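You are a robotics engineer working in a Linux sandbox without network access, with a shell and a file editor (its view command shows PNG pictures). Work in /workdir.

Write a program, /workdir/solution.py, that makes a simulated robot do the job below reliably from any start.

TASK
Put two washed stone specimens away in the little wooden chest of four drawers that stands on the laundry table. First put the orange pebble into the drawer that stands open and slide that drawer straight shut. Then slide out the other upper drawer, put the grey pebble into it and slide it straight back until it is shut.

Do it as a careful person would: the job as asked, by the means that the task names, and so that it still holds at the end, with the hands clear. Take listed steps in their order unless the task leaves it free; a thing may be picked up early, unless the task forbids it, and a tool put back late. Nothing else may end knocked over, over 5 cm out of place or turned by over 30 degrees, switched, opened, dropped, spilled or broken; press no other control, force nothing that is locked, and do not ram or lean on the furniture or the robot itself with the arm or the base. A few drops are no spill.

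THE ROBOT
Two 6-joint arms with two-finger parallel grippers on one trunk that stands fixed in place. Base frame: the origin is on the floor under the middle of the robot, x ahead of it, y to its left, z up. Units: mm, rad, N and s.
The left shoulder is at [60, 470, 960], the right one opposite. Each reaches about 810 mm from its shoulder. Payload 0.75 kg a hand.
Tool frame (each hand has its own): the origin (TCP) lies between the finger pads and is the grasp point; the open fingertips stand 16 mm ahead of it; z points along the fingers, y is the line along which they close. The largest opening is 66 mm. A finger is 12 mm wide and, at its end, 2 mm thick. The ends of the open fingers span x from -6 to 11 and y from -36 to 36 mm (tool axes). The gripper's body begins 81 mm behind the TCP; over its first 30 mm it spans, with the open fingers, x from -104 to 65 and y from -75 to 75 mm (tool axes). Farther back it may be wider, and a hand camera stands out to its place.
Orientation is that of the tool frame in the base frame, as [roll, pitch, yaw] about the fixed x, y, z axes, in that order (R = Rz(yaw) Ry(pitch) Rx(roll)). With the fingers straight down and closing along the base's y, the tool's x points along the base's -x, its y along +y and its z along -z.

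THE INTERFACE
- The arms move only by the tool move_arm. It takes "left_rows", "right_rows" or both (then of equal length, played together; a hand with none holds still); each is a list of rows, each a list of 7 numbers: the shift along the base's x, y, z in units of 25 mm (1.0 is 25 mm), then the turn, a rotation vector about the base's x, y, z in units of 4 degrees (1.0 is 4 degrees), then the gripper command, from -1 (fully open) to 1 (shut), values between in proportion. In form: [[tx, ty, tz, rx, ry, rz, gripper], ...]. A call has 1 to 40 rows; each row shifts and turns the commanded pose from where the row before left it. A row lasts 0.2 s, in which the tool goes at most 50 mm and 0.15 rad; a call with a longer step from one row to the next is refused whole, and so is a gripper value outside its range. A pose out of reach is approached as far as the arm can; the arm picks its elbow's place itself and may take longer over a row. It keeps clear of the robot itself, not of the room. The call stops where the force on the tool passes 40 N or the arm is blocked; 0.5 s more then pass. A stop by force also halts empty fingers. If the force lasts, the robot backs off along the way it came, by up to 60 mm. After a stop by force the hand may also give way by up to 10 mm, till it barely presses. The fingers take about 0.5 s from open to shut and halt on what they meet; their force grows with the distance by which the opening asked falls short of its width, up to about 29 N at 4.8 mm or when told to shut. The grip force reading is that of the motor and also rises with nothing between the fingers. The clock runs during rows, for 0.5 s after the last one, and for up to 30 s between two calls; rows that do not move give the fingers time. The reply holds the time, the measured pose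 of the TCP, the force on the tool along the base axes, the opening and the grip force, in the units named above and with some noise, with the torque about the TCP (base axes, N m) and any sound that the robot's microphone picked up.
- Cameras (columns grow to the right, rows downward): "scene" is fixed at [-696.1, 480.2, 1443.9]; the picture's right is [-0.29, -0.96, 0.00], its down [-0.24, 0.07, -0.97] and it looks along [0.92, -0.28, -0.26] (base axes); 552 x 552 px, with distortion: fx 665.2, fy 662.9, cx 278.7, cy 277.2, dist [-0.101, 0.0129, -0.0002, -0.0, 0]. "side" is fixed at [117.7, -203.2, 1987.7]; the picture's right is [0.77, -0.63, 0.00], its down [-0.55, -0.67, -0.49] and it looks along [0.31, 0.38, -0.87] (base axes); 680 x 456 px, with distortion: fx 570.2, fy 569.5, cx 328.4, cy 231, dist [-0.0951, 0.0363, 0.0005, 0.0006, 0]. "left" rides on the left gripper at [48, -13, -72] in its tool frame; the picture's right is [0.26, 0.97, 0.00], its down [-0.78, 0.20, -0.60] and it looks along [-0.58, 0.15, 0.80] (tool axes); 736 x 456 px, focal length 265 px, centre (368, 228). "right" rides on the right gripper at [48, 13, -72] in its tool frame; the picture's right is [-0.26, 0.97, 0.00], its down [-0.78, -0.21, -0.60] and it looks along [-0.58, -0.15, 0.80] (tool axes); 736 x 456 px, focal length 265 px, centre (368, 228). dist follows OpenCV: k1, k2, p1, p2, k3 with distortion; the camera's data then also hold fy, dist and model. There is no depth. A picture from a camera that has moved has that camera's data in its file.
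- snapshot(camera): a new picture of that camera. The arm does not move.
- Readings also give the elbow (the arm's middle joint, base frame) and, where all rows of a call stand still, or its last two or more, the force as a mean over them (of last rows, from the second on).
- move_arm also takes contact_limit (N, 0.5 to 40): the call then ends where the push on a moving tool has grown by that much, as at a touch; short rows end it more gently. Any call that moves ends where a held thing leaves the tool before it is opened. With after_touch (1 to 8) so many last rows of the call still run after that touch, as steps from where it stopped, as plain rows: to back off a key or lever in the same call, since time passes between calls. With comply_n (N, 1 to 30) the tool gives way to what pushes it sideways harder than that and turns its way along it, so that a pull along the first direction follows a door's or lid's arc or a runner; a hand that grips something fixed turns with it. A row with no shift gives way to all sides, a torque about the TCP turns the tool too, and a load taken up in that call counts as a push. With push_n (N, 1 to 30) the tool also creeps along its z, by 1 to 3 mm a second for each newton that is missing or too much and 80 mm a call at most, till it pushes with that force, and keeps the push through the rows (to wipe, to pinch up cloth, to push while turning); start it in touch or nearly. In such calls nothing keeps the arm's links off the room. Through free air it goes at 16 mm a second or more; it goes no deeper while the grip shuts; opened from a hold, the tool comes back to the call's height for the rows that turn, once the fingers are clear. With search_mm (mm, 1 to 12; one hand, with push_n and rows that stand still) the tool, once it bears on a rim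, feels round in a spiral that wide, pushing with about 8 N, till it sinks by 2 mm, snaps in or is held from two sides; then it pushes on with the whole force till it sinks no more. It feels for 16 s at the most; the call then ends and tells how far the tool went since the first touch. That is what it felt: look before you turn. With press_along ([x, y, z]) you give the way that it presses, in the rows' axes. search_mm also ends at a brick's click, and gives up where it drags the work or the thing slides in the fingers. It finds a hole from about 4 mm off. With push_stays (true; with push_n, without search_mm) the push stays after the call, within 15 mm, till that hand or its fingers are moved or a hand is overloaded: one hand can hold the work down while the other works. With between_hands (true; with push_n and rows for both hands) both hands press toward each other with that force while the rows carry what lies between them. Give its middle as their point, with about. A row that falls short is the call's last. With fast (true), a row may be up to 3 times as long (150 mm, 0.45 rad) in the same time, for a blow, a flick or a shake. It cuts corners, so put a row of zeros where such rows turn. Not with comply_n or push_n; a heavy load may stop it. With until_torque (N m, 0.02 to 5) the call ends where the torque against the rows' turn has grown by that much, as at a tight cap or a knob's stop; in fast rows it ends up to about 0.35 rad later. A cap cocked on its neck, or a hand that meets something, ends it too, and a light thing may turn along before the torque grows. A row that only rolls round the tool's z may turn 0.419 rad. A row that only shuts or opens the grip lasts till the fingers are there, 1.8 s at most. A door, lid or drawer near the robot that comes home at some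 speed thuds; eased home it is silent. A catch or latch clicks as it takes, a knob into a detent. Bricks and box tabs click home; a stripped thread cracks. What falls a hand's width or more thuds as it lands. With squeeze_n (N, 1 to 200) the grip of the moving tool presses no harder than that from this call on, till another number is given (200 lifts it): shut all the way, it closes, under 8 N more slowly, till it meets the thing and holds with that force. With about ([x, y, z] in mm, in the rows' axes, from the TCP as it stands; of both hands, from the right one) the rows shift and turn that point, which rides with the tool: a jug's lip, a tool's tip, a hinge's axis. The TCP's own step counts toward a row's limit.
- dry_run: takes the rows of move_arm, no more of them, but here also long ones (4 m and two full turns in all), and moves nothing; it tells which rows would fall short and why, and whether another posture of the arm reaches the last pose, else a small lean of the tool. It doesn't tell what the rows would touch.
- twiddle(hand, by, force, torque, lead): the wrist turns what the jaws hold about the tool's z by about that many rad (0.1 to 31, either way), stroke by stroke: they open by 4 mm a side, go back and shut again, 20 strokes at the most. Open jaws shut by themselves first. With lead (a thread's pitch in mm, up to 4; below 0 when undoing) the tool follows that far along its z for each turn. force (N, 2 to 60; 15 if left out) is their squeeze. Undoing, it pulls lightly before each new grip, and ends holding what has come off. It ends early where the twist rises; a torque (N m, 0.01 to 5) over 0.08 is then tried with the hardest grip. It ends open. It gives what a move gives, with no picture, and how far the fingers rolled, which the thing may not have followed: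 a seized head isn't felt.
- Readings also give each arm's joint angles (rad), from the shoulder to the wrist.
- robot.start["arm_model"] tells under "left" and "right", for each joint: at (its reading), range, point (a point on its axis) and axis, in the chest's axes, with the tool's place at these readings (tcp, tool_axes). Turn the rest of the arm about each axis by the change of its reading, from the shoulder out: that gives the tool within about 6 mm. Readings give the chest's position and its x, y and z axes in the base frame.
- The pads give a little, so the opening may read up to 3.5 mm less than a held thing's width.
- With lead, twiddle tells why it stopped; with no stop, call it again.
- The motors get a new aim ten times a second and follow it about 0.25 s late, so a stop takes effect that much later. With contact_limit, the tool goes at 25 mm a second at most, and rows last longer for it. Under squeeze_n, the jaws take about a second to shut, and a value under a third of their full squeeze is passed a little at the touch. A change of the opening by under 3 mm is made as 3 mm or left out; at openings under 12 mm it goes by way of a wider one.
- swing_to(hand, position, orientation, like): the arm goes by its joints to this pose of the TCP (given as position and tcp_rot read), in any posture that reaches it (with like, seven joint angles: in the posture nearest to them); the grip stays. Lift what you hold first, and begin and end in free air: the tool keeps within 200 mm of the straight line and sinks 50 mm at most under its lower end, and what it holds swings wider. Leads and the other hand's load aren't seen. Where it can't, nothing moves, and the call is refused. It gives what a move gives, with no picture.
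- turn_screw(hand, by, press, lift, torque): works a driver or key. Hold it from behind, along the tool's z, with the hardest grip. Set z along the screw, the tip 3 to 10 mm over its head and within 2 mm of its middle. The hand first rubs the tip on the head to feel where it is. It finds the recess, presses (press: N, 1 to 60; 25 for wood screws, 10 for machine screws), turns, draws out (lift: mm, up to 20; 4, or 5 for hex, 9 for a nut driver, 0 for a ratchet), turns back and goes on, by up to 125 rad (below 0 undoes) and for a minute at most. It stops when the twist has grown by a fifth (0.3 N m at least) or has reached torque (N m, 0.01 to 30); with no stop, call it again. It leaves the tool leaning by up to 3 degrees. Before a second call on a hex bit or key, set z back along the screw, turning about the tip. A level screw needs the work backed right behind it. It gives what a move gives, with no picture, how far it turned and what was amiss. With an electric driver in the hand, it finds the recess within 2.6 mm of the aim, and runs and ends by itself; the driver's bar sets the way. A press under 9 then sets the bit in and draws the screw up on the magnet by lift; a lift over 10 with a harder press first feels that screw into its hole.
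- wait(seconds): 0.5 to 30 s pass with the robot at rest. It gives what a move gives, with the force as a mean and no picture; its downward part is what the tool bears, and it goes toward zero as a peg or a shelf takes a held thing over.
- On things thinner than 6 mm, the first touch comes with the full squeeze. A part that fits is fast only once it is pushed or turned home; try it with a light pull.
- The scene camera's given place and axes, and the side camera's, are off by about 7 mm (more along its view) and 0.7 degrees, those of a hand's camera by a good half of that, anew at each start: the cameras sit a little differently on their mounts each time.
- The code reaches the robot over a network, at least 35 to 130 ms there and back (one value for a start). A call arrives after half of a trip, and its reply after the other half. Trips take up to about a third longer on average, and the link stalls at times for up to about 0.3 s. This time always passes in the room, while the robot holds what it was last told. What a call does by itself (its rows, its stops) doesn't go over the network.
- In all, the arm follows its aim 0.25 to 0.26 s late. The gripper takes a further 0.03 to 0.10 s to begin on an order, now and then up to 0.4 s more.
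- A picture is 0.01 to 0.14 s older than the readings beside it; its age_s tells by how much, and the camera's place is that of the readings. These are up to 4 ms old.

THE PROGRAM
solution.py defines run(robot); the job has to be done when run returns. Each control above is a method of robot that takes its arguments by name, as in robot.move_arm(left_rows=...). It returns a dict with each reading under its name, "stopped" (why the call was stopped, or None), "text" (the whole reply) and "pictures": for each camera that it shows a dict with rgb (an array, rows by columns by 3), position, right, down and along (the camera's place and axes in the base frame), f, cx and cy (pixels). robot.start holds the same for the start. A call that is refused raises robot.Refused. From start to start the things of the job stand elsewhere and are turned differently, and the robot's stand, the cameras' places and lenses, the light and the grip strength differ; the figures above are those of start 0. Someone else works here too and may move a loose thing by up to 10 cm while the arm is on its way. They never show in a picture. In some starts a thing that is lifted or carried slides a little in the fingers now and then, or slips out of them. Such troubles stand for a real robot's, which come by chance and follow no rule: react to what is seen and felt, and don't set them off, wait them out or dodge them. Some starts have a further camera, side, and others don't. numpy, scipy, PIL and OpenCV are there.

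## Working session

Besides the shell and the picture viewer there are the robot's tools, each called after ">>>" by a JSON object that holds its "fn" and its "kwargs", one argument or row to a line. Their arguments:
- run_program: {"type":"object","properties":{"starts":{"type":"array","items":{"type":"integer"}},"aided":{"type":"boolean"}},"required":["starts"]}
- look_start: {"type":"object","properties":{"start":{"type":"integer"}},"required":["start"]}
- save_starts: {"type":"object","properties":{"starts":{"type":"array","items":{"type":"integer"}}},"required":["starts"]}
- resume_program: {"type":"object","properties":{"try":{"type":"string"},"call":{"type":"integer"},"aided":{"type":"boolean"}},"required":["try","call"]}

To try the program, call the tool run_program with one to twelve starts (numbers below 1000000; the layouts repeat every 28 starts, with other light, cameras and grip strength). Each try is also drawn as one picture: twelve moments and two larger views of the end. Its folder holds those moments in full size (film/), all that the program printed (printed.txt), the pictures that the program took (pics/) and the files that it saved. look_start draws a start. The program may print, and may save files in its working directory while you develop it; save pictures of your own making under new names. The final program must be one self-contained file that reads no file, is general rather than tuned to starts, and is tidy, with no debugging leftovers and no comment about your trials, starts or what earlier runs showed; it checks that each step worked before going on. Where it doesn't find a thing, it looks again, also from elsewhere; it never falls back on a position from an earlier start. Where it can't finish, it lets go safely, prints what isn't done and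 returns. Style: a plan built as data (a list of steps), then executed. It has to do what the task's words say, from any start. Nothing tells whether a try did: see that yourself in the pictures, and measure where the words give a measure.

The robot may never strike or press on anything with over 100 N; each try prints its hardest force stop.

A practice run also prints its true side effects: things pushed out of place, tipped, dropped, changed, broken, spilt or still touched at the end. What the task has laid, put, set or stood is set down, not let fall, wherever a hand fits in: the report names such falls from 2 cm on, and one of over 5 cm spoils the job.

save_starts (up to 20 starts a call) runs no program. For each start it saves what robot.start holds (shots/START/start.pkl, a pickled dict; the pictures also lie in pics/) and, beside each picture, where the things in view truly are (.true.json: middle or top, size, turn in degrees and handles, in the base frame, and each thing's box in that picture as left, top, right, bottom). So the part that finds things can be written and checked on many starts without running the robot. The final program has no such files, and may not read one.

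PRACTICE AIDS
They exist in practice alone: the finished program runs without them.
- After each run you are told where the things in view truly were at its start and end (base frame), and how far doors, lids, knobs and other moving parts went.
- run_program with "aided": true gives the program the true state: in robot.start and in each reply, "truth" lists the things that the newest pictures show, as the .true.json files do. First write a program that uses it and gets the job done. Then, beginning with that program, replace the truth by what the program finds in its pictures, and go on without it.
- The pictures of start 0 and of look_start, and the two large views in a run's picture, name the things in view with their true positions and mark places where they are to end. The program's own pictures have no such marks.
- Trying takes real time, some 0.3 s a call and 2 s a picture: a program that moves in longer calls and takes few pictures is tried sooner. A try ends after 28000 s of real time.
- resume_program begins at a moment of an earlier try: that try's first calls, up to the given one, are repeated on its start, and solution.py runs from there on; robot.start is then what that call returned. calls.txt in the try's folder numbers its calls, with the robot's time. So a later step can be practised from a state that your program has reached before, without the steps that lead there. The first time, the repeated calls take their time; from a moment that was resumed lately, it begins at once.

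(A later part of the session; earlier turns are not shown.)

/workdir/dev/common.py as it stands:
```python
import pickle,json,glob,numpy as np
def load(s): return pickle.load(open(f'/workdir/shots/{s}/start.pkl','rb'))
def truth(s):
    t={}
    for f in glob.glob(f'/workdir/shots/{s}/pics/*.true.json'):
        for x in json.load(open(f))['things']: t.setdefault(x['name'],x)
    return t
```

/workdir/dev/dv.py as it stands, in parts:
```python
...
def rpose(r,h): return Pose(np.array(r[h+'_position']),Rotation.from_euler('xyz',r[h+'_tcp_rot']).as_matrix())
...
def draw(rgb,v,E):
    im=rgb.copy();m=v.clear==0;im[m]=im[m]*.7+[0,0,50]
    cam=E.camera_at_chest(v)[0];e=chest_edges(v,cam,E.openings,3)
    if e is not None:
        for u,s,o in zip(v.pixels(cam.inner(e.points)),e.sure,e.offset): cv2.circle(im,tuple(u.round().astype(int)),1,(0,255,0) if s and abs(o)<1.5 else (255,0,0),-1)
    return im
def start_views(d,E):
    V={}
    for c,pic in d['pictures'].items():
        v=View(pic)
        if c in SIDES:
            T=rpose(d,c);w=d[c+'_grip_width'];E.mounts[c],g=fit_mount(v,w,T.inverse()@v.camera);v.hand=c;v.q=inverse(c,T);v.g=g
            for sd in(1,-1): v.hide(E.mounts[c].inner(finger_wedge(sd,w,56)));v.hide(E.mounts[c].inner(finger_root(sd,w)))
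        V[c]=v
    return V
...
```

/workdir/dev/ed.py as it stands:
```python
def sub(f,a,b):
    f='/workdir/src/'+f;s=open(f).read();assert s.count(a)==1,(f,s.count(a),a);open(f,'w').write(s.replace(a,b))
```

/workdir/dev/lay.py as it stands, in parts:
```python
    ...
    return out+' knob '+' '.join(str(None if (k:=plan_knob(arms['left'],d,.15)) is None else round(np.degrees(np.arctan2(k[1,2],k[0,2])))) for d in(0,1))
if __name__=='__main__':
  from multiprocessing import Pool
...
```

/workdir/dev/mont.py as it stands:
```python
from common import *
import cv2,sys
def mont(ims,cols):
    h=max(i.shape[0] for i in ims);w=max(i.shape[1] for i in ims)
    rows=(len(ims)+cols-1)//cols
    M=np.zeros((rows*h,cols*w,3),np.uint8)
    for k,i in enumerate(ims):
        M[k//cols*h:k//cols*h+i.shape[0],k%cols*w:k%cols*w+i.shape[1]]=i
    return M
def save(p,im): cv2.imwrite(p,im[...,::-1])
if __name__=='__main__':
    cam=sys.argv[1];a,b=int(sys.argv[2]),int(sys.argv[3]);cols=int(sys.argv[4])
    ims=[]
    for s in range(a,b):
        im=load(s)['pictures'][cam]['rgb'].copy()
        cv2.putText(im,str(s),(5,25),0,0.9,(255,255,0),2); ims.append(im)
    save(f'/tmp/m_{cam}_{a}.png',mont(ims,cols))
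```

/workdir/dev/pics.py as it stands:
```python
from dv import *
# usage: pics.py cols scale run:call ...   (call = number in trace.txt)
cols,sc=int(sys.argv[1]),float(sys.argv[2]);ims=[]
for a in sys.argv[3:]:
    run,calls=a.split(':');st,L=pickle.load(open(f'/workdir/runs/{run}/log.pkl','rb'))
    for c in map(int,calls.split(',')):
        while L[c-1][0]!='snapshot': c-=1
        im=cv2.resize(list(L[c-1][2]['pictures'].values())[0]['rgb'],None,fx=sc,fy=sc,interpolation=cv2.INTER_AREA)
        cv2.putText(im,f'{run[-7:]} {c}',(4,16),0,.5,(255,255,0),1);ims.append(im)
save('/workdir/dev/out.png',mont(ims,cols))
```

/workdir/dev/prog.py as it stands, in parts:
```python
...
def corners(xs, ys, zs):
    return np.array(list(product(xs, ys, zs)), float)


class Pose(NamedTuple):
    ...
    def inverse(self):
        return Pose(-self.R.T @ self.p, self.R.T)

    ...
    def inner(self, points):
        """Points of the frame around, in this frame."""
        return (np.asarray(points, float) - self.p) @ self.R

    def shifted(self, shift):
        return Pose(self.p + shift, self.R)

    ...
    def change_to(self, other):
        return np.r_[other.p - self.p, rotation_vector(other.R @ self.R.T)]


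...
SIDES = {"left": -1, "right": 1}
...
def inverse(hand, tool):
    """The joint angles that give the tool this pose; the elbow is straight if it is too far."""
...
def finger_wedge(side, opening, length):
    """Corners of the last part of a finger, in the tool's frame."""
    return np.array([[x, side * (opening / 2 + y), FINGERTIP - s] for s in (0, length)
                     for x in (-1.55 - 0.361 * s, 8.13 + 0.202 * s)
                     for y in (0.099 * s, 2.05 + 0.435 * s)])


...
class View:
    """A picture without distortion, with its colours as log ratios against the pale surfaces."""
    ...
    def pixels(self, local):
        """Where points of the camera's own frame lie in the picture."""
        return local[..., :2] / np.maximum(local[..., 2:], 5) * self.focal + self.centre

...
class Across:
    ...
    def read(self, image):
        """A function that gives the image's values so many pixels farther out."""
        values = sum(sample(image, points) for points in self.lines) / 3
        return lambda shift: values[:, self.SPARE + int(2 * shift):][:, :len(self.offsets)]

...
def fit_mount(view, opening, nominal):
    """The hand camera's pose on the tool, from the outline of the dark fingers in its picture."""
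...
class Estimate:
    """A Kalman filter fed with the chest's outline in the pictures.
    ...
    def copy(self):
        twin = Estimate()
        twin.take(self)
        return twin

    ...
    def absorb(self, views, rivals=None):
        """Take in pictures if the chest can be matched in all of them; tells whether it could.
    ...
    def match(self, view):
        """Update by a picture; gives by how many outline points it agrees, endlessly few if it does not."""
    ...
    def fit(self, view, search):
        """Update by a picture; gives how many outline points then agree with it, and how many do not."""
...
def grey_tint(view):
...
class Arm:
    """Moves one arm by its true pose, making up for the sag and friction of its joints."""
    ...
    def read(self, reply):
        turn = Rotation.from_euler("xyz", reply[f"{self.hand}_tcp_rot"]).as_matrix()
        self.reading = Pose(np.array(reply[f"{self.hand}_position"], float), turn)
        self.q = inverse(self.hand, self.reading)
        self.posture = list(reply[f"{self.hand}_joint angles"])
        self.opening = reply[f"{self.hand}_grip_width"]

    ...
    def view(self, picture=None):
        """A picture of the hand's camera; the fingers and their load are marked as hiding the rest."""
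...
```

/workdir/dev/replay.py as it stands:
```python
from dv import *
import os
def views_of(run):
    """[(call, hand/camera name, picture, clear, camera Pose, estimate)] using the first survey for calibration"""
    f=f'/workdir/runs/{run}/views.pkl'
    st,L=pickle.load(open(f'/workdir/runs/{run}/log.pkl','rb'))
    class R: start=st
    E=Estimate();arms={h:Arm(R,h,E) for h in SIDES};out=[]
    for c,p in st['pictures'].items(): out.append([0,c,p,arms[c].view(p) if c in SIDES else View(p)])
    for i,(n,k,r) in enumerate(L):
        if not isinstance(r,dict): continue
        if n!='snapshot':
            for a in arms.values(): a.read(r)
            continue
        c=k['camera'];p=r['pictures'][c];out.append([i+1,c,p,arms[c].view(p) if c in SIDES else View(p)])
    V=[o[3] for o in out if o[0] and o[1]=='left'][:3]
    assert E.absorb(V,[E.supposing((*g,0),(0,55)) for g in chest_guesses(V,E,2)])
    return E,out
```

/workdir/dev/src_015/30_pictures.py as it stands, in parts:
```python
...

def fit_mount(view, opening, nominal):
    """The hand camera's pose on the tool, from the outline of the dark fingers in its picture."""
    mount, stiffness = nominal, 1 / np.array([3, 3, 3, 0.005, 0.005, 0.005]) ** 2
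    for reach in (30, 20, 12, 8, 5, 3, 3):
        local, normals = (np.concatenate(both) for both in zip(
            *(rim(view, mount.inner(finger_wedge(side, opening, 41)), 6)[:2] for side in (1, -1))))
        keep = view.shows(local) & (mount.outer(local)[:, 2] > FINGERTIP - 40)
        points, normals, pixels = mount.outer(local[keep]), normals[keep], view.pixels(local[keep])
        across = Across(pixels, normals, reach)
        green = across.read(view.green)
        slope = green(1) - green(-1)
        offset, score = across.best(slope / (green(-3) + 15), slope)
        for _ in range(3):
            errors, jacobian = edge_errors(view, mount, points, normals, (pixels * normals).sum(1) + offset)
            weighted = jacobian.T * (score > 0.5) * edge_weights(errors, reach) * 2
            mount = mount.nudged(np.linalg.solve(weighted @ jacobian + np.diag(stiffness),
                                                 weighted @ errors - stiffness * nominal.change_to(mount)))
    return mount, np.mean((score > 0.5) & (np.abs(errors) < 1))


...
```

```bash
cd /workdir; grep -B4 "! pick.*no longer" runs/015_start108/trace.txt runs/015_start103/trace.txt -h | cut -c1-170; cd dev; python3 pics.py 3 0.66 015_start92:24,26,37 015_start89:120,122,124 015_start108:13,15,22
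```

```text
[ 11    20s]   - plan_grasp left stone[504.6 112.3 910.2][20.  32.6 36.6]  => pose[499.8 112.2 916.2]t50 
[ 13    27s]   - spot  view orange pebble 0.10 => stone[506.3 112.4 910.2][20.  31.7 44. ]s0.67 
[ 13    27s]   - plan_grasp left stone[506.3 112.4 910.2][20.  31.7 44. ]  => pose[501.5 112.3 916.2]t50 
[ 15    28s]   - spot  view orange pebble 0.10 => stone[526.7 110.4 910.2][20.  24.  24.5]s0.38 
[ 15    28s]  ! pick  orange pebble stone[504.6 112.3 910.2][20.  32.6 36.6]s0.93 (left) Trouble('the orange pebble is no longer where it was seen')
--
[ 18    35s]   - plan_grasp left stone[504.  112.5 910.2][20.  30.8 36.6]  => pose[499.5 114.  916.2]t50 
[ 20    40s]   - spot  view orange pebble 0.10 => stone[505.5 111.  910.2][20.  27.8 44. ]s0.74 
[ 20    40s]   - plan_grasp left stone[505.5 111.  910.2][20.  27.8 44. ]  => pose[500.7 110.9 916.2]t50 
[ 22    43s]   - spot  view orange pebble 0.10 => stone[525.7 109.7 910.2][20.  24.  26.1]s0.38 
[ 22    43s]  ! pick  orange pebble stone[504.  112.5 910.2][20.  30.8 36.6]s0.90 (left) Trouble('the orange pebble is no longer where it was seen')
--
[ 25    49s]   - plan_grasp left stone[504.2 112.5 910.2][20.  31.2 36.6]  => pose[499.6 114.  916.2]t50 
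[ 27    54s]   - spot  view orange pebble 0.10 => stone[505.2 112.1 910.2][20.  32.8 44. ]s0.81 
[ 27    54s]   - plan_grasp left stone[505.2 112.1 910.2][20.  32.8 44. ]  => pose[500.5 112.  916.2]t50 
[ 29    57s]   - spot  view orange pebble 0.10 => stone[525.1 109.8 910.2][20.  24.  26.7]s0.45 
[ 29    57s]  ! pick  orange pebble stone[504.2 112.5 910.2][20.  31.2 36.6]s0.91 (left) Trouble('the orange pebble is no longer where it was seen')
--
[ 11    20s]   - plan_grasp left stone[ 472.3 -139.1  911.3][20.  33.3 34.6]  => pose[ 469.6 -135.1  917.2]t50 
[ 13    24s]   - spot  view orange pebble 0.10 => stone[ 473.3 -138.6  911.3][20.  36.  42.2]s0.85 
[ 13    24s]   - plan_grasp left stone[ 473.3 -138.6  911.3][20.  36.  42.2]  => pose[ 470.6 -134.6  917.2]t50 
[ 15    26s]   - spot  view orange pebble 0.10 => None 
[ 15    26s]  ! pick  orange pebble stone[ 472.3 -139.1  911.3][20.  33.3 34.6]s0.96 (left) Trouble('the orange pebble is no longer where it was seen')
```

View /workdir/dev/out.png

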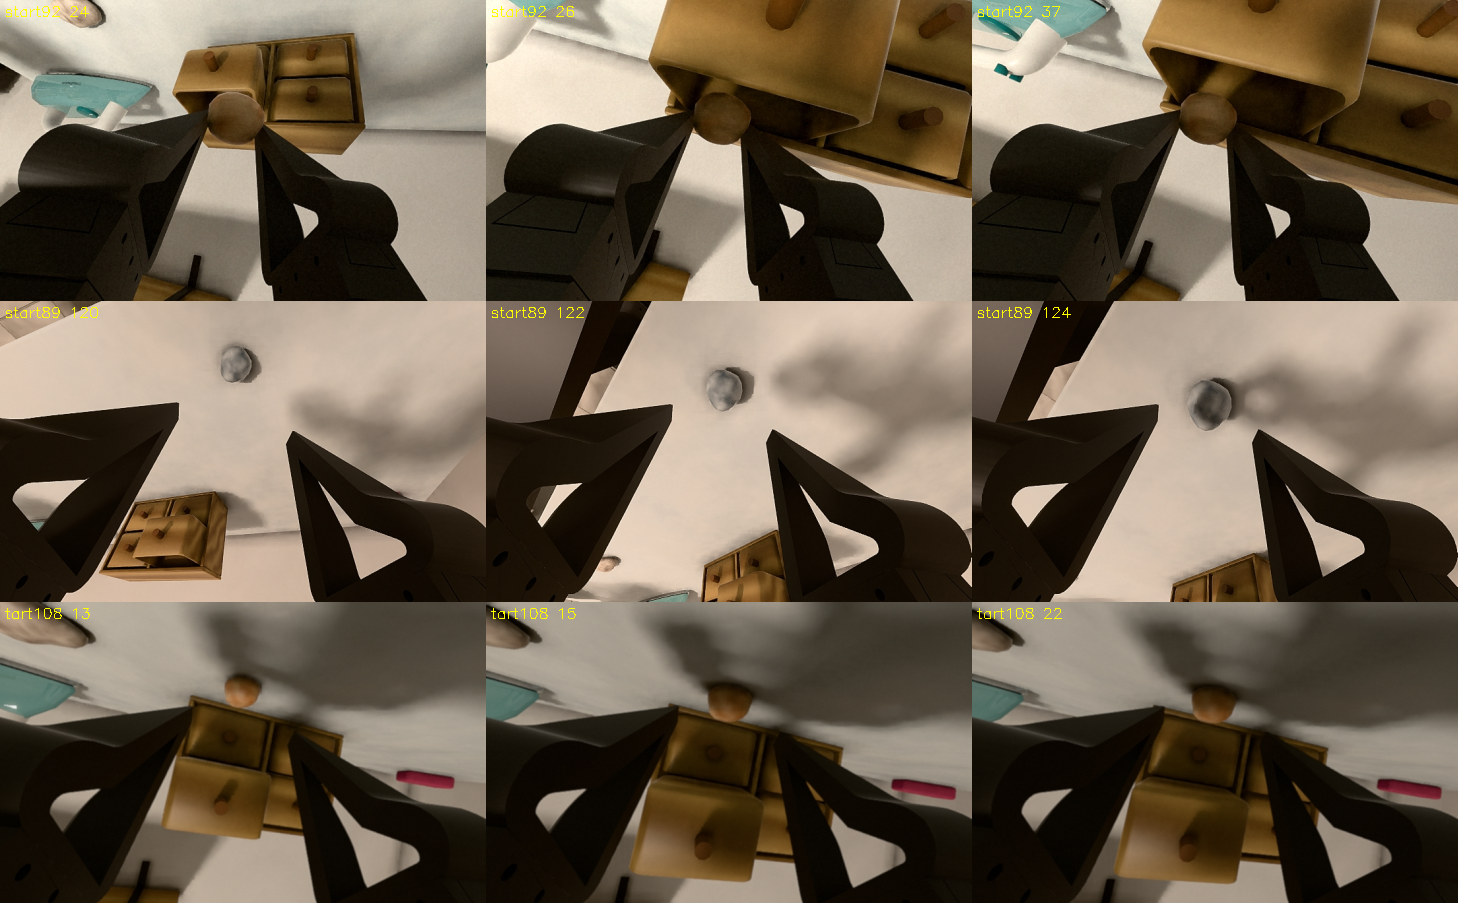

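```bash
cd /workdir/dev; cat > t26.py <<'E'
from replay import *
ims=[]
E,O=views_of('015_start92');print(E.state[:4],np.degrees(E.state[6:12]),E.state[12:15])
st,L=pickle.load(open('../runs/015_start92/log.pkl','rb'))
class R: start=st
a=Arm(R,'left',Estimate());a.view(st['pictures']['left']);print('mount match',a.mount_match,a.nominal_mount.change_to(a.estimate.mounts['left'])*[1,1,1,57,57,57])
for c,h,p,v in O:
    if c in(24,26):
        ims+=[draw(p['rgb'],v,E),np.dstack([(v.wood*255).astype('u1')]*3)]
        print(c,E.copy().fit(v,False),E.copy().fit(v,True),E.absorb([v]))
E,O=views_of('015_start89')
for c,h,p,v in O:
    if c in(122,124): ims.append(np.dstack([np.clip(grey_tint(v)*128+60,0,255).astype('u1')]*3))
save('out.png',mont(ims,2))
E
python3 t26.py
```

```text
[574.3  59.7 898.1  -0. ] [ 0.1 -0.3  0.7 -1.2  0.5  0.6] [ 0.  -0.   1.9]
mount match 0.0 [0. 0. 0. 0. 0. 0.]
24 (np.int64(215), np.float64(3.0)) (np.int64(215), np.float64(3.0)) True
26 (np.int64(12), np.float64(98.09999999999998)) (np.int64(11), np.float64(98.39999999999998)) False
```

View /workdir/dev/out.png

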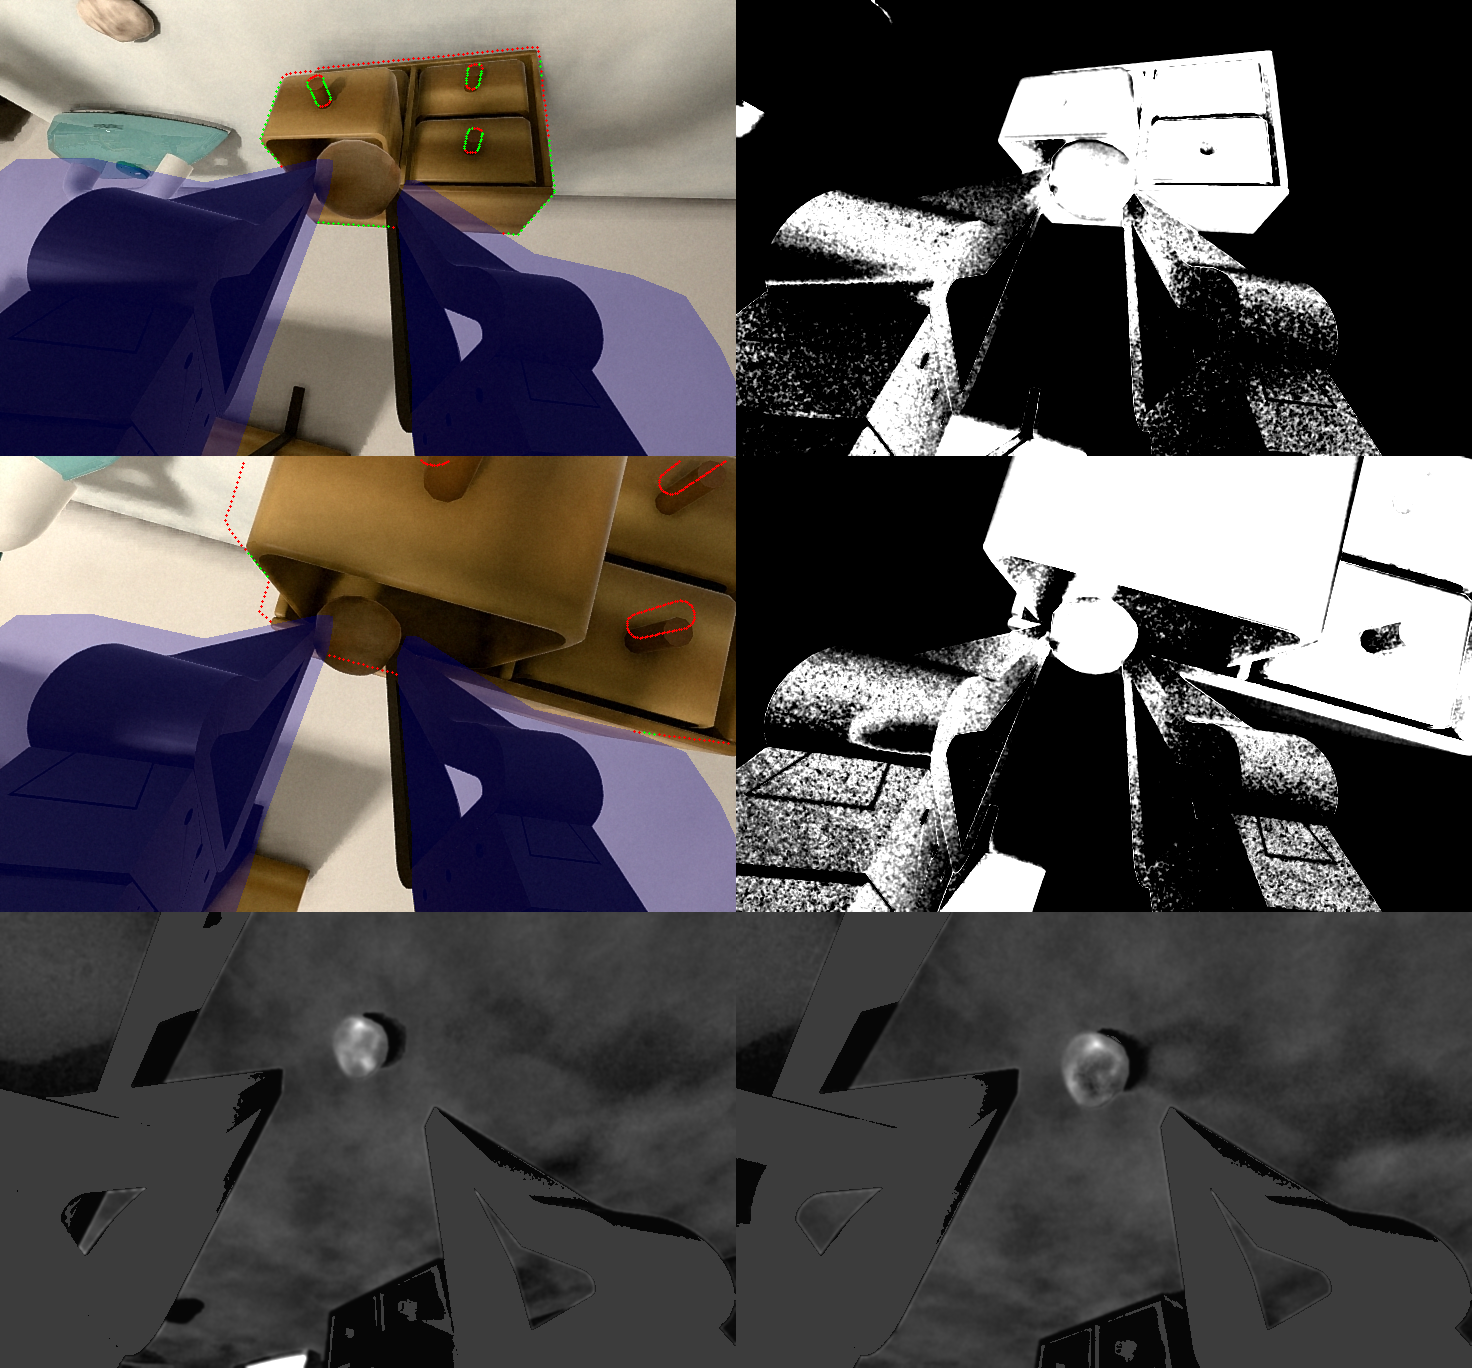

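```bash
cd /workdir/dev; cat > t27.py <<'E'
from dv import *
import glob
S={}
for f in sorted(glob.glob('../shots/*/start.pkl')): S[int(f.split('/')[2])]=f
for f in sorted(glob.glob('../runs/01*/log.pkl')): S.setdefault(int(f.split('/')[2].split('start')[1]),f)
def starts():
    for n,f in sorted(S.items()):
        d=pickle.load(open(f,'rb'));yield n,(d[0] if isinstance(d,tuple) else d)
if __name__=='__main__':
  ims=[];M=[]
  for n,d in starts():
    for h in SIDES:
        v=View(d['pictures'][h]);nom=rpose(d,h).inverse()@v.camera
        m,g=fit_mount(v,d[h+'_grip_width'],nom);ch=nom.change_to(m)*[1,1,1,57.3,57.3,57.3];M.append([g,*ch])
        if g<.85:
            print(n,h,'%.2f'%g,ch)
            im=d['pictures'][h]['rgb'].copy()
            for mm,col in((nom,(255,0,0)),(m,(0,255,0))):
                for s in(1,-1): cv2.polylines(im,[cv2.convexHull(v.pixels(mm.inner(finger_wedge(s,d[h+'_grip_width'],41))).astype('i4'))],True,col,1)
            cv2.putText(im,f'{n} {h} {g:.2f}',(5,20),0,.7,(255,255,0),2);ims.append(cv2.resize(im,None,fx=.66,fy=.66,interpolation=cv2.INTER_AREA))
  M=np.array(M);print(len(M),M[M[:,0]>.85].std(0),np.abs(M[M[:,0]>.85]).max(0))
  save('out.png',mont(ims[:12],3))
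E
python3 t27.py
```

```text
6 left 0.71 [ 1.4 -0.5 -4.2 -0.   0.1  0.1]
9 right 0.71 [-5.2 -2.2  4.4  0.1 -0.1 -0.4]
15 right 0.21 [-0.1  0.8 -0.2 -0.1  0.   0. ]
26 right 0.67 [ 2.6  3.7 -4.5 -0.  -0.1 -0.1]
27 left 0.75 [-5.6  1.   2.8 -0.1  0.3  0.2]
30 right 0.38 [ 2.7 -1.7  0.4 -0.1 -0.2  0.1]
37 left 0.70 [-4.4  1.   4.1 -0.   0.  -0.2]
77 right 0.66 [-3.6  4.1  0.6 -0.1  0.2 -0.1]
92 left 0.56 [ 2.6  1.5 -0.6 -0.1 -0.2  0. ]
97 right 0.69 [-2.9  0.9  5.2  0.   0.  -0.4]
114 [0.  3.  2.3 3.4 0.1 0.2 0.2] [1.  8.3 7.8 7.6 0.4 0.4 0.5]
```

View /workdir/dev/out.png

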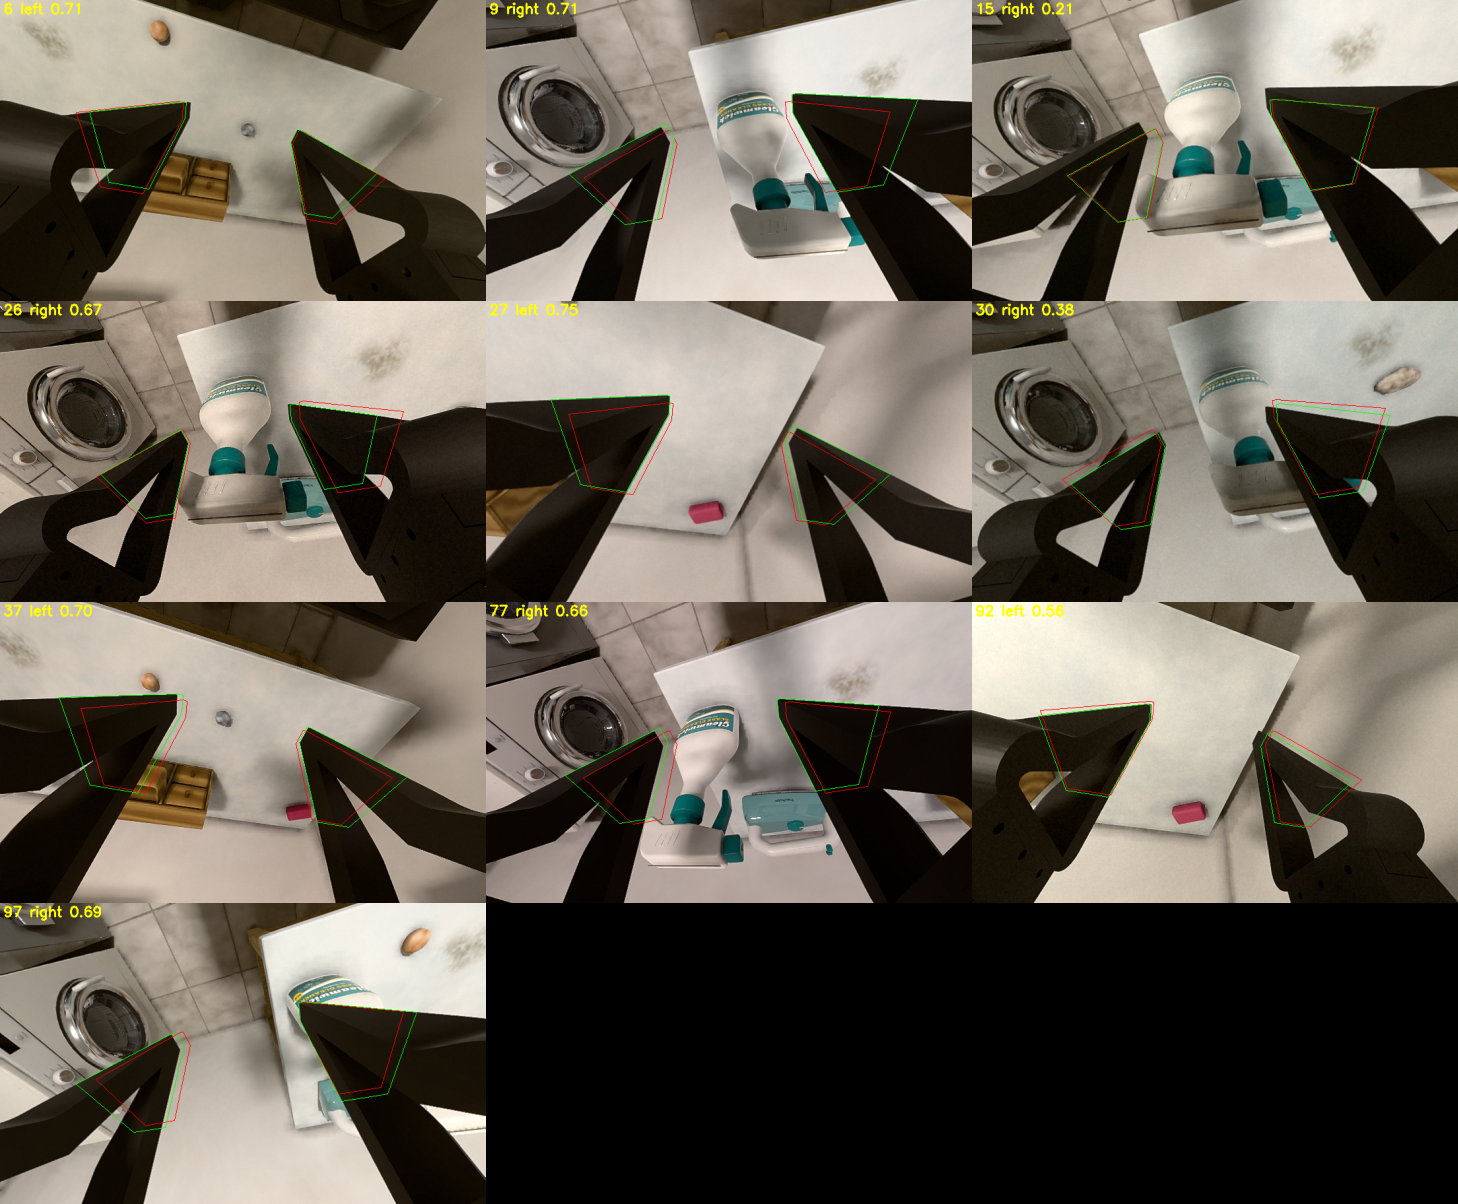

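```bash
cd /workdir/dev; python3 - <<'E'
from ed import sub
sub('30_pictures.py','''def fit_mount(view, opening, nominal):
    """The hand camera's pose on the tool, from the outline of the dark fingers in its picture."""
    mount, stiffness = nominal, 1 / np.array([3, 3, 3, 0.005, 0.005, 0.005]) ** 2
    for reach in (30, 20, 12, 8, 5, 3, 3):
''','''def fit_mount(view, opening, nominal):
    """The hand camera's pose on the tool, from the dark fingers in its picture, and how well they match."""
    return max((refine_mount(view, opening, nominal, nominal.shifted(shift)) for shift in corners(*[(-5, 0, 5)] * 3)),
               key=lambda fit: fit[1])


def refine_mount(view, opening, nominal, mount):
    stiffness = 1 / np.array([3.5, 3.5, 3.5, 0.005, 0.005, 0.005]) ** 2
    for reach in (20, 12, 8, 5, 3, 3):
''')
E
python3 build.py; time python3 t27.py
```

```text
15 right 0.66 [-7.1  3.1 -0.9 -0.1  0.1 -0. ]
92 left 0.74 [ 6.1  2.9 -7.9 -0.  -0.1 -0.3]
114 [0.  3.3 2.4 4.  0.1 0.2 0.2] [1.  8.3 7.9 9.3 0.4 0.4 0.5]
real	0m30.877s
user	0m30.184s
sys	0m0.300s
```

```bash
cd /workdir/dev; python3 - <<'E'
import re
s=open('t27.py').read().replace("cv2.resize(im,None,fx=.66,fy=.66,interpolation=cv2.INTER_AREA)","im").replace("ims[:12],3","ims[:12],2").replace("for n,d in starts():\n    for h","for n,d in starts():\n    if len(sys.argv)>1 and str(n) not in sys.argv: continue\n    for h")
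open('t27.py','w').write(s)
E
python3 t27.py 15 92
```

```text
15 right 0.66 [-7.1  3.1 -0.9 -0.1  0.1 -0. ]
92 left 0.74 [ 6.1  2.9 -7.9 -0.  -0.1 -0.3]
4 [0.  0.7 0.5 2.  0.  0.  0.1] [1.  6.2 0.6 5.  0.  0.1 0.1]
```

View /workdir/dev/out.png

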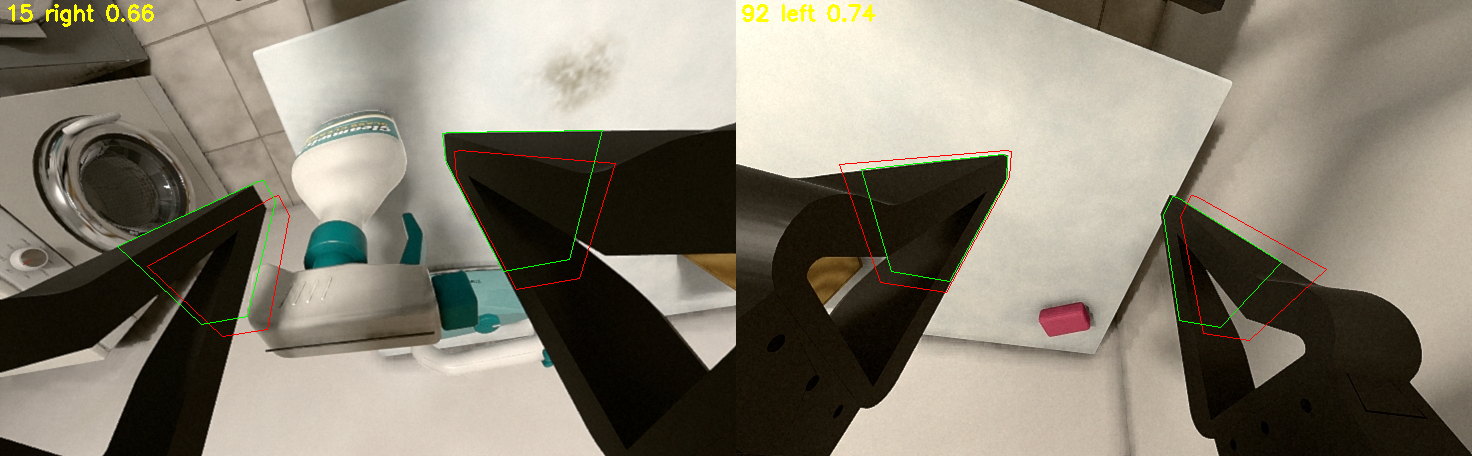

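```bash
cd /workdir/dev; python3 - <<'E'
from ed import sub
sub('30_pictures.py','(-5, 0, 5)','(-8, 0, 8)')
sub('30_pictures.py','[3.5, 3.5, 3.5, 0.005, 0.005, 0.005]','[6, 6, 6, 0.005, 0.005, 0.005]')
sub('30_pictures.py','for reach in (20, 12, 8, 5, 3, 3):\n        local','for reach in (30, 20, 12, 8, 5, 3, 3):\n        local')
E
python3 build.py; sed -i 's/if g<.85:/if g<.93 or np.abs(ch).max()>8.5:/' t27.py; time python3 t27.py
```

```text
0 right 0.92 [ 1.   1.4 -2.8  0.1  0.  -0.1]
2 left 1.00 [-2.4 -4.6 -9.3  0.   0.  -0.2]
3 right 0.93 [-1.2 -2.8  0.3  0.1 -0.   0.1]
8 right 0.93 [ 1.7 -4.4 -1.   0.1  0.1  0.2]
9 right 0.96 [-6.6 -1.   8.9 -0.  -0.3  0. ]
15 right 0.91 [-9.   4.3  5.3 -0.1  0.1  0.4]
18 right 0.92 [ 1.8 -0.4  4.4 -0.1  0.   0.4]
26 right 0.92 [ 3.3  5.  -6.9 -0.1 -0.1  0.2]
28 right 0.89 [ 5.5  1.7 -1.  -0.1  0.2  0.1]
30 right 0.93 [ 7.5  2.5 -9.2  0.1 -0.3 -0.1]
32 right 0.91 [ 2.6  1.5 -2.4  0.  -0.1 -0.1]
35 right 0.91 [ 5.4  1.8 -6.6 -0.1  0.   0.2]
36 right 0.93 [-0.6 -0.9 -1.9  0.1 -0.4  0.1]
38 right 0.92 [ 5.2 -1.7 -4.3 -0.1 -0.   0.4]
77 right 0.93 [-5.3  5.   5.3 -0.2  0.2  0.3]
92 left 0.94 [  7.1   3.6 -10.5  -0.1  -0.1  -0.1]
92 right 0.91 [ 6.2 -0.7 -5.  -0.   0.1  0.1]
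95 left 0.92 [-0.4 -1.8 -4.1 -0.2 -0.1  0.2]
97 right 0.95 [-4.2  1.8  9.  -0.  -0.  -0. ]
100 right 0.92 [-3.  -0.1  3.6 -0.2  0.1  0.2]
114 [0.  3.4 2.5 4.1 0.1 0.2 0.2] [ 1.   9.   7.9 10.5  0.4  0.4  0.5]
real	0m38.342s
user	0m37.349s
sys	0m0.330s
```

```bash
cd /workdir; for s in 95 91 97 105 108 94 86 89 96 100 103; do echo $s; grep "move_knob" runs/015_start$s/trace.txt | sed 's/.*arr//; s/=> //; s/chest//' | cut -c1-100; done; grep -h "roundness" runs/015*/trace.txt | awk '{print $NF}' | tr '\n' ' '; grep -h "descent" runs/015*/trace.txt | awk '{print $NF}' | tr '\n' ' '
```

```text
95
 1 -15.00 16.00 True  [573.5  78.6 900.9] yaw 0.7 o [-0.4 39.1] dragged -1
 1 -42.56 16.00 True  [573.3  78.1 900.9] yaw 1.0 o [-0.4  0.7] dragged -1
 0 15.00 16.00 True  [572.   75.7 900.8] yaw 0.8 o [14.8  0.8] dragged -1
 0 40.17 16.00 True  [571.8  75.8 900.7] yaw 0.9 o [52.   0.7] dragged -1
 0 -15.00 16.00 True  [570.9  76.3 900.7] yaw 0.5 o [38.8  0.7] dragged -1
 0 -42.27 16.00 True  [570.4  75.8 900.7] yaw 0.4 o [-0.7  0.7] dragged -2
91
 1 -15.00 16.00 True  [576.6 124.6 900.2] yaw 1.1 o [-0.3 41. ] dragged -0
 1 -44.48 16.00 True  [577.3 123.1 900.2] yaw 1.7 o [-0.3 -0.3] dragged 1
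 0 15.00 16.00 True  [576.9 117.3 900.2] yaw 0.7 o [15.5 -0.2] dragged 2
 0 39.51 16.00 True  [576.6 117.2 900.3] yaw 0.7 o [55.1 -0.2] dragged 2
 0 -15.00 16.00 True  [575.4 117.9 900.1] yaw 0.7 o [38.3 -0.3] dragged 2
 0 -41.79 16.00 True  [577.1 116.8 900.2] yaw 0.7 o [-0.5 -0.3] dragged 4
97
 1 -15.00 16.00 True  [626.8 218.4 899.6] yaw 0.4 o [-0.4 41.7] dragged 1
 1 -45.16 16.00 True  [628.2 216.8 899.7] yaw 1.3 o [-0.4 -0.4] dragged 3
 0 15.00 16.00 True  [627.6 217.  899.7] yaw 1.3 o [12.2 -0.3] dragged 3
 0 42.85 16.00 True  [627.  216.8 899.7] yaw 1.3 o [53.8 -0.3] dragged 3
 0 -15.00 16.00 True  [625.  216.9 899.6] yaw 1.5 o [39.1 -0.4] dragged 2
 0 -42.64 16.00 True  [626.2 216.7 899.7] yaw 1.5 o [-0.7 -0.4] dragged 3
105
 1 -15.00 16.00 True  [621.9  20.2 899.6] yaw 0.2 o [-0.3 38.1] dragged -0
 1 -41.58 16.00 True  [622.3  19.6 899.6] yaw 0.7 o [-0.3 -0. ] dragged 1
 0 15.00 16.00 True  [623.8  19.9 899.7] yaw 0.2 o [15.9 -0.4] dragged 2
 0 39.06 16.00 True  [624.1  20.  899.7] yaw 0.1 o [53.2 -0.4] dragged 3
 0 -15.00 16.00 True  [623.4  20.8 899.8] yaw 0.1 o [38.1 -0.4] dragged 3
 0 -41.61 16.00 True  [623.8  19.4 899.9] yaw 0.3 o [-0.4 -0.4] dragged 4
108
 1 -15.00 16.00 True  [572.1 167.9 900.2] yaw 0.3 o [-0.3 41. ] dragged 1
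 1 -44.47 16.00 True  [572.4 166.9 900.2] yaw 0.9 o [-0.3 -0. ] dragged 1
 0 15.00 16.00 True  [577.3 174.6 900.5] yaw 1.4 o [13.4 -0. ] dragged 2
 0 41.64 16.00 True  [577.1 174.9 900.5] yaw 1.4 o [52.9 -0. ] dragged 2
 0 -15.00 16.00 True  [576.2 175.4 900.3] yaw 1.3 o [37.3 -0.2] dragged 2
 0 -40.77 16.00 True  [577.9 174.2 900.3] yaw 1.5 o [-0.7 -0.2] dragged 4
94
 1 -15.00 16.00 True  [565.9 115.1 900.1] yaw 0.6 o [-0.3 40.4] dragged -0
 1 -43.89 16.00 True  [567.4 114.  900.2] yaw 1.3 o [-0.3 -0.4] dragged 1
 0 15.00 16.00 True  [570.  118.  900.3] yaw 1.3 o [15.2 -0.5] dragged 2
 0 39.77 16.00 True  [569.4 117.7 900.3] yaw 1.3 o [53.6 -0.5] dragged 2
 0 -15.00 16.00 True  [569.5 117.2 900.2] yaw 1.3 o [40.5 -0.5] dragged 3
 0 -43.96 16.00 True  [571.4 116.3 900.2] yaw 1.2 o [-0.8 -0.5] dragged 5
86
 1 -15.00 16.00 True  [569.7 113.6 899.5] yaw -0.4 o [-0.3 38. ] dragged 0
 1 -41.50 16.00 True  [570.8 111.9 899.6] yaw 0.2 o [-0.3 -0.3] dragged 2
 0 15.00 16.00 True  [575.5 118.7 900. ] yaw 0.4 o [14.5 -0.3] dragged 3
 0 40.46 16.00 True  [575.6 118.7 900.1] yaw 0.1 o [54.1 -0.4] dragged 4
 0 -15.00 16.00 True  [574.3 118.7 899.9] yaw 0.0 o [38.9 -0.5] dragged 4
 0 -42.37 16.00 True  [574.6 117.9 900. ] yaw 0.2 o [-0.6 -0.4] dragged 5
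89
 1 -15.00 16.00 True  [581.   70.3 899.8] yaw 0.8 o [-0.4 39.8] dragged -0
 1 -43.25 16.00 True  [582.   69.8 899.7] yaw 1.2 o [-0.4 -0.5] dragged 0
 0 15.00 16.00 True  [577.4  62.3 900.1] yaw 0.3 o [13.5 -0.4] dragged 2
 0 41.46 16.00 True  [577.1  62.5 900.2] yaw 0.3 o [53.2 -0.5] dragged 2
 0 -15.00 16.00 True  [575.8  64.8 900.3] yaw -0.5 o [37.3 -0.5] dragged 2
 0 -40.76 16.00 True  [576.   65.1 900.4] yaw -0.6 o [-0.5 -0.5] dragged 2
96
 1 -15.00 16.00 True  [584.8 128.8 900.4] yaw 0.6 o [-0.3 38.3] dragged 1
 1 -41.84 16.00 True  [584.3 128.2 900.6] yaw 0.7 o [-0.3 -0.5] dragged 2
 0 15.00 16.00 True  [581.  124.6 900.3] yaw 0.4 o [14.3 -0.3] dragged 3
 0 40.68 16.00 True  [580.6 124.9 900.4] yaw 0.4 o [53.2 -0.3] dragged 4
 0 -15.00 16.00 True  [579.8 124.6 900.4] yaw 0.3 o [39.6 -0.4] dragged 4
 0 -43.09 16.00 True  [581.3 123.4 900.4] yaw 0.5 o [-0.6 -0.4] dragged 6
100
 1 -15.00 16.00 True  [574.3 174.2 899.9] yaw 0.7 o [-0.3 39.9] dragged 1
 1 -43.41 16.00 True  [574.4 171.  900. ] yaw 1.5 o [-0.3 -0.5] dragged 2
 0 15.00 16.00 True  [571.2 162.6 899.7] yaw 0.1 o [15.1 -0.4] dragged 4
 0 39.93 16.00 True  [571.1 162.5 899.8] yaw 0.1 o [52.6 -0.3] dragged 5
 0 -15.00 16.00 True  [570.2 162.7 899.7] yaw 0.1 o [36.  -0.5] dragged 5
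 0 -39.52 16.00 True  [570.6 161.9 899.8] yaw 0.2 o [-0.5 -0.4] dragged 5
103
 1 -15.00 16.00 True  [631.6 121.9 900.6] yaw 0.2 o [-0.2 39.8] dragged 1
 1 -43.26 16.00 True  [633.  120.7 900.8] yaw 0.7 o [-0.2 -0.2] dragged 3
 0 15.00 16.00 True  [632.2 119.5 900.8] yaw 0.7 o [14.9 -0.2] dragged 5
 0 40.14 16.00 True  [632.  120.9 901. ] yaw 0.4 o [53.3 -0.2] dragged 6
 0 -15.00 16.00 True  [631.4 121.4 901. ] yaw 0.5 o [38.1 -0.4] dragged 7
 0 -41.64 16.00 True  [631.4 120.7 901.1] yaw 0.5 o [-0.6 -0.3] dragged 7
1.00 0.97 0.97 0.97 0.94 1.00 1.00 0.96 1.00 1.00 1.00 0.90 0.98 0.99 0.99 0.97 1.00 0.94 1.00 0.95 0.94 0.97 25 23 12 12 41 41 25 23 42 42 34 34 23 23 12 12 30 30 15 15 41 41 21 21 32 32 15 15 43 39 41 39 41 37 41 37 41 37 41 37 41 30 30 15 15 36 36 19 19 29 29 15 15 26 26 16 16 
```

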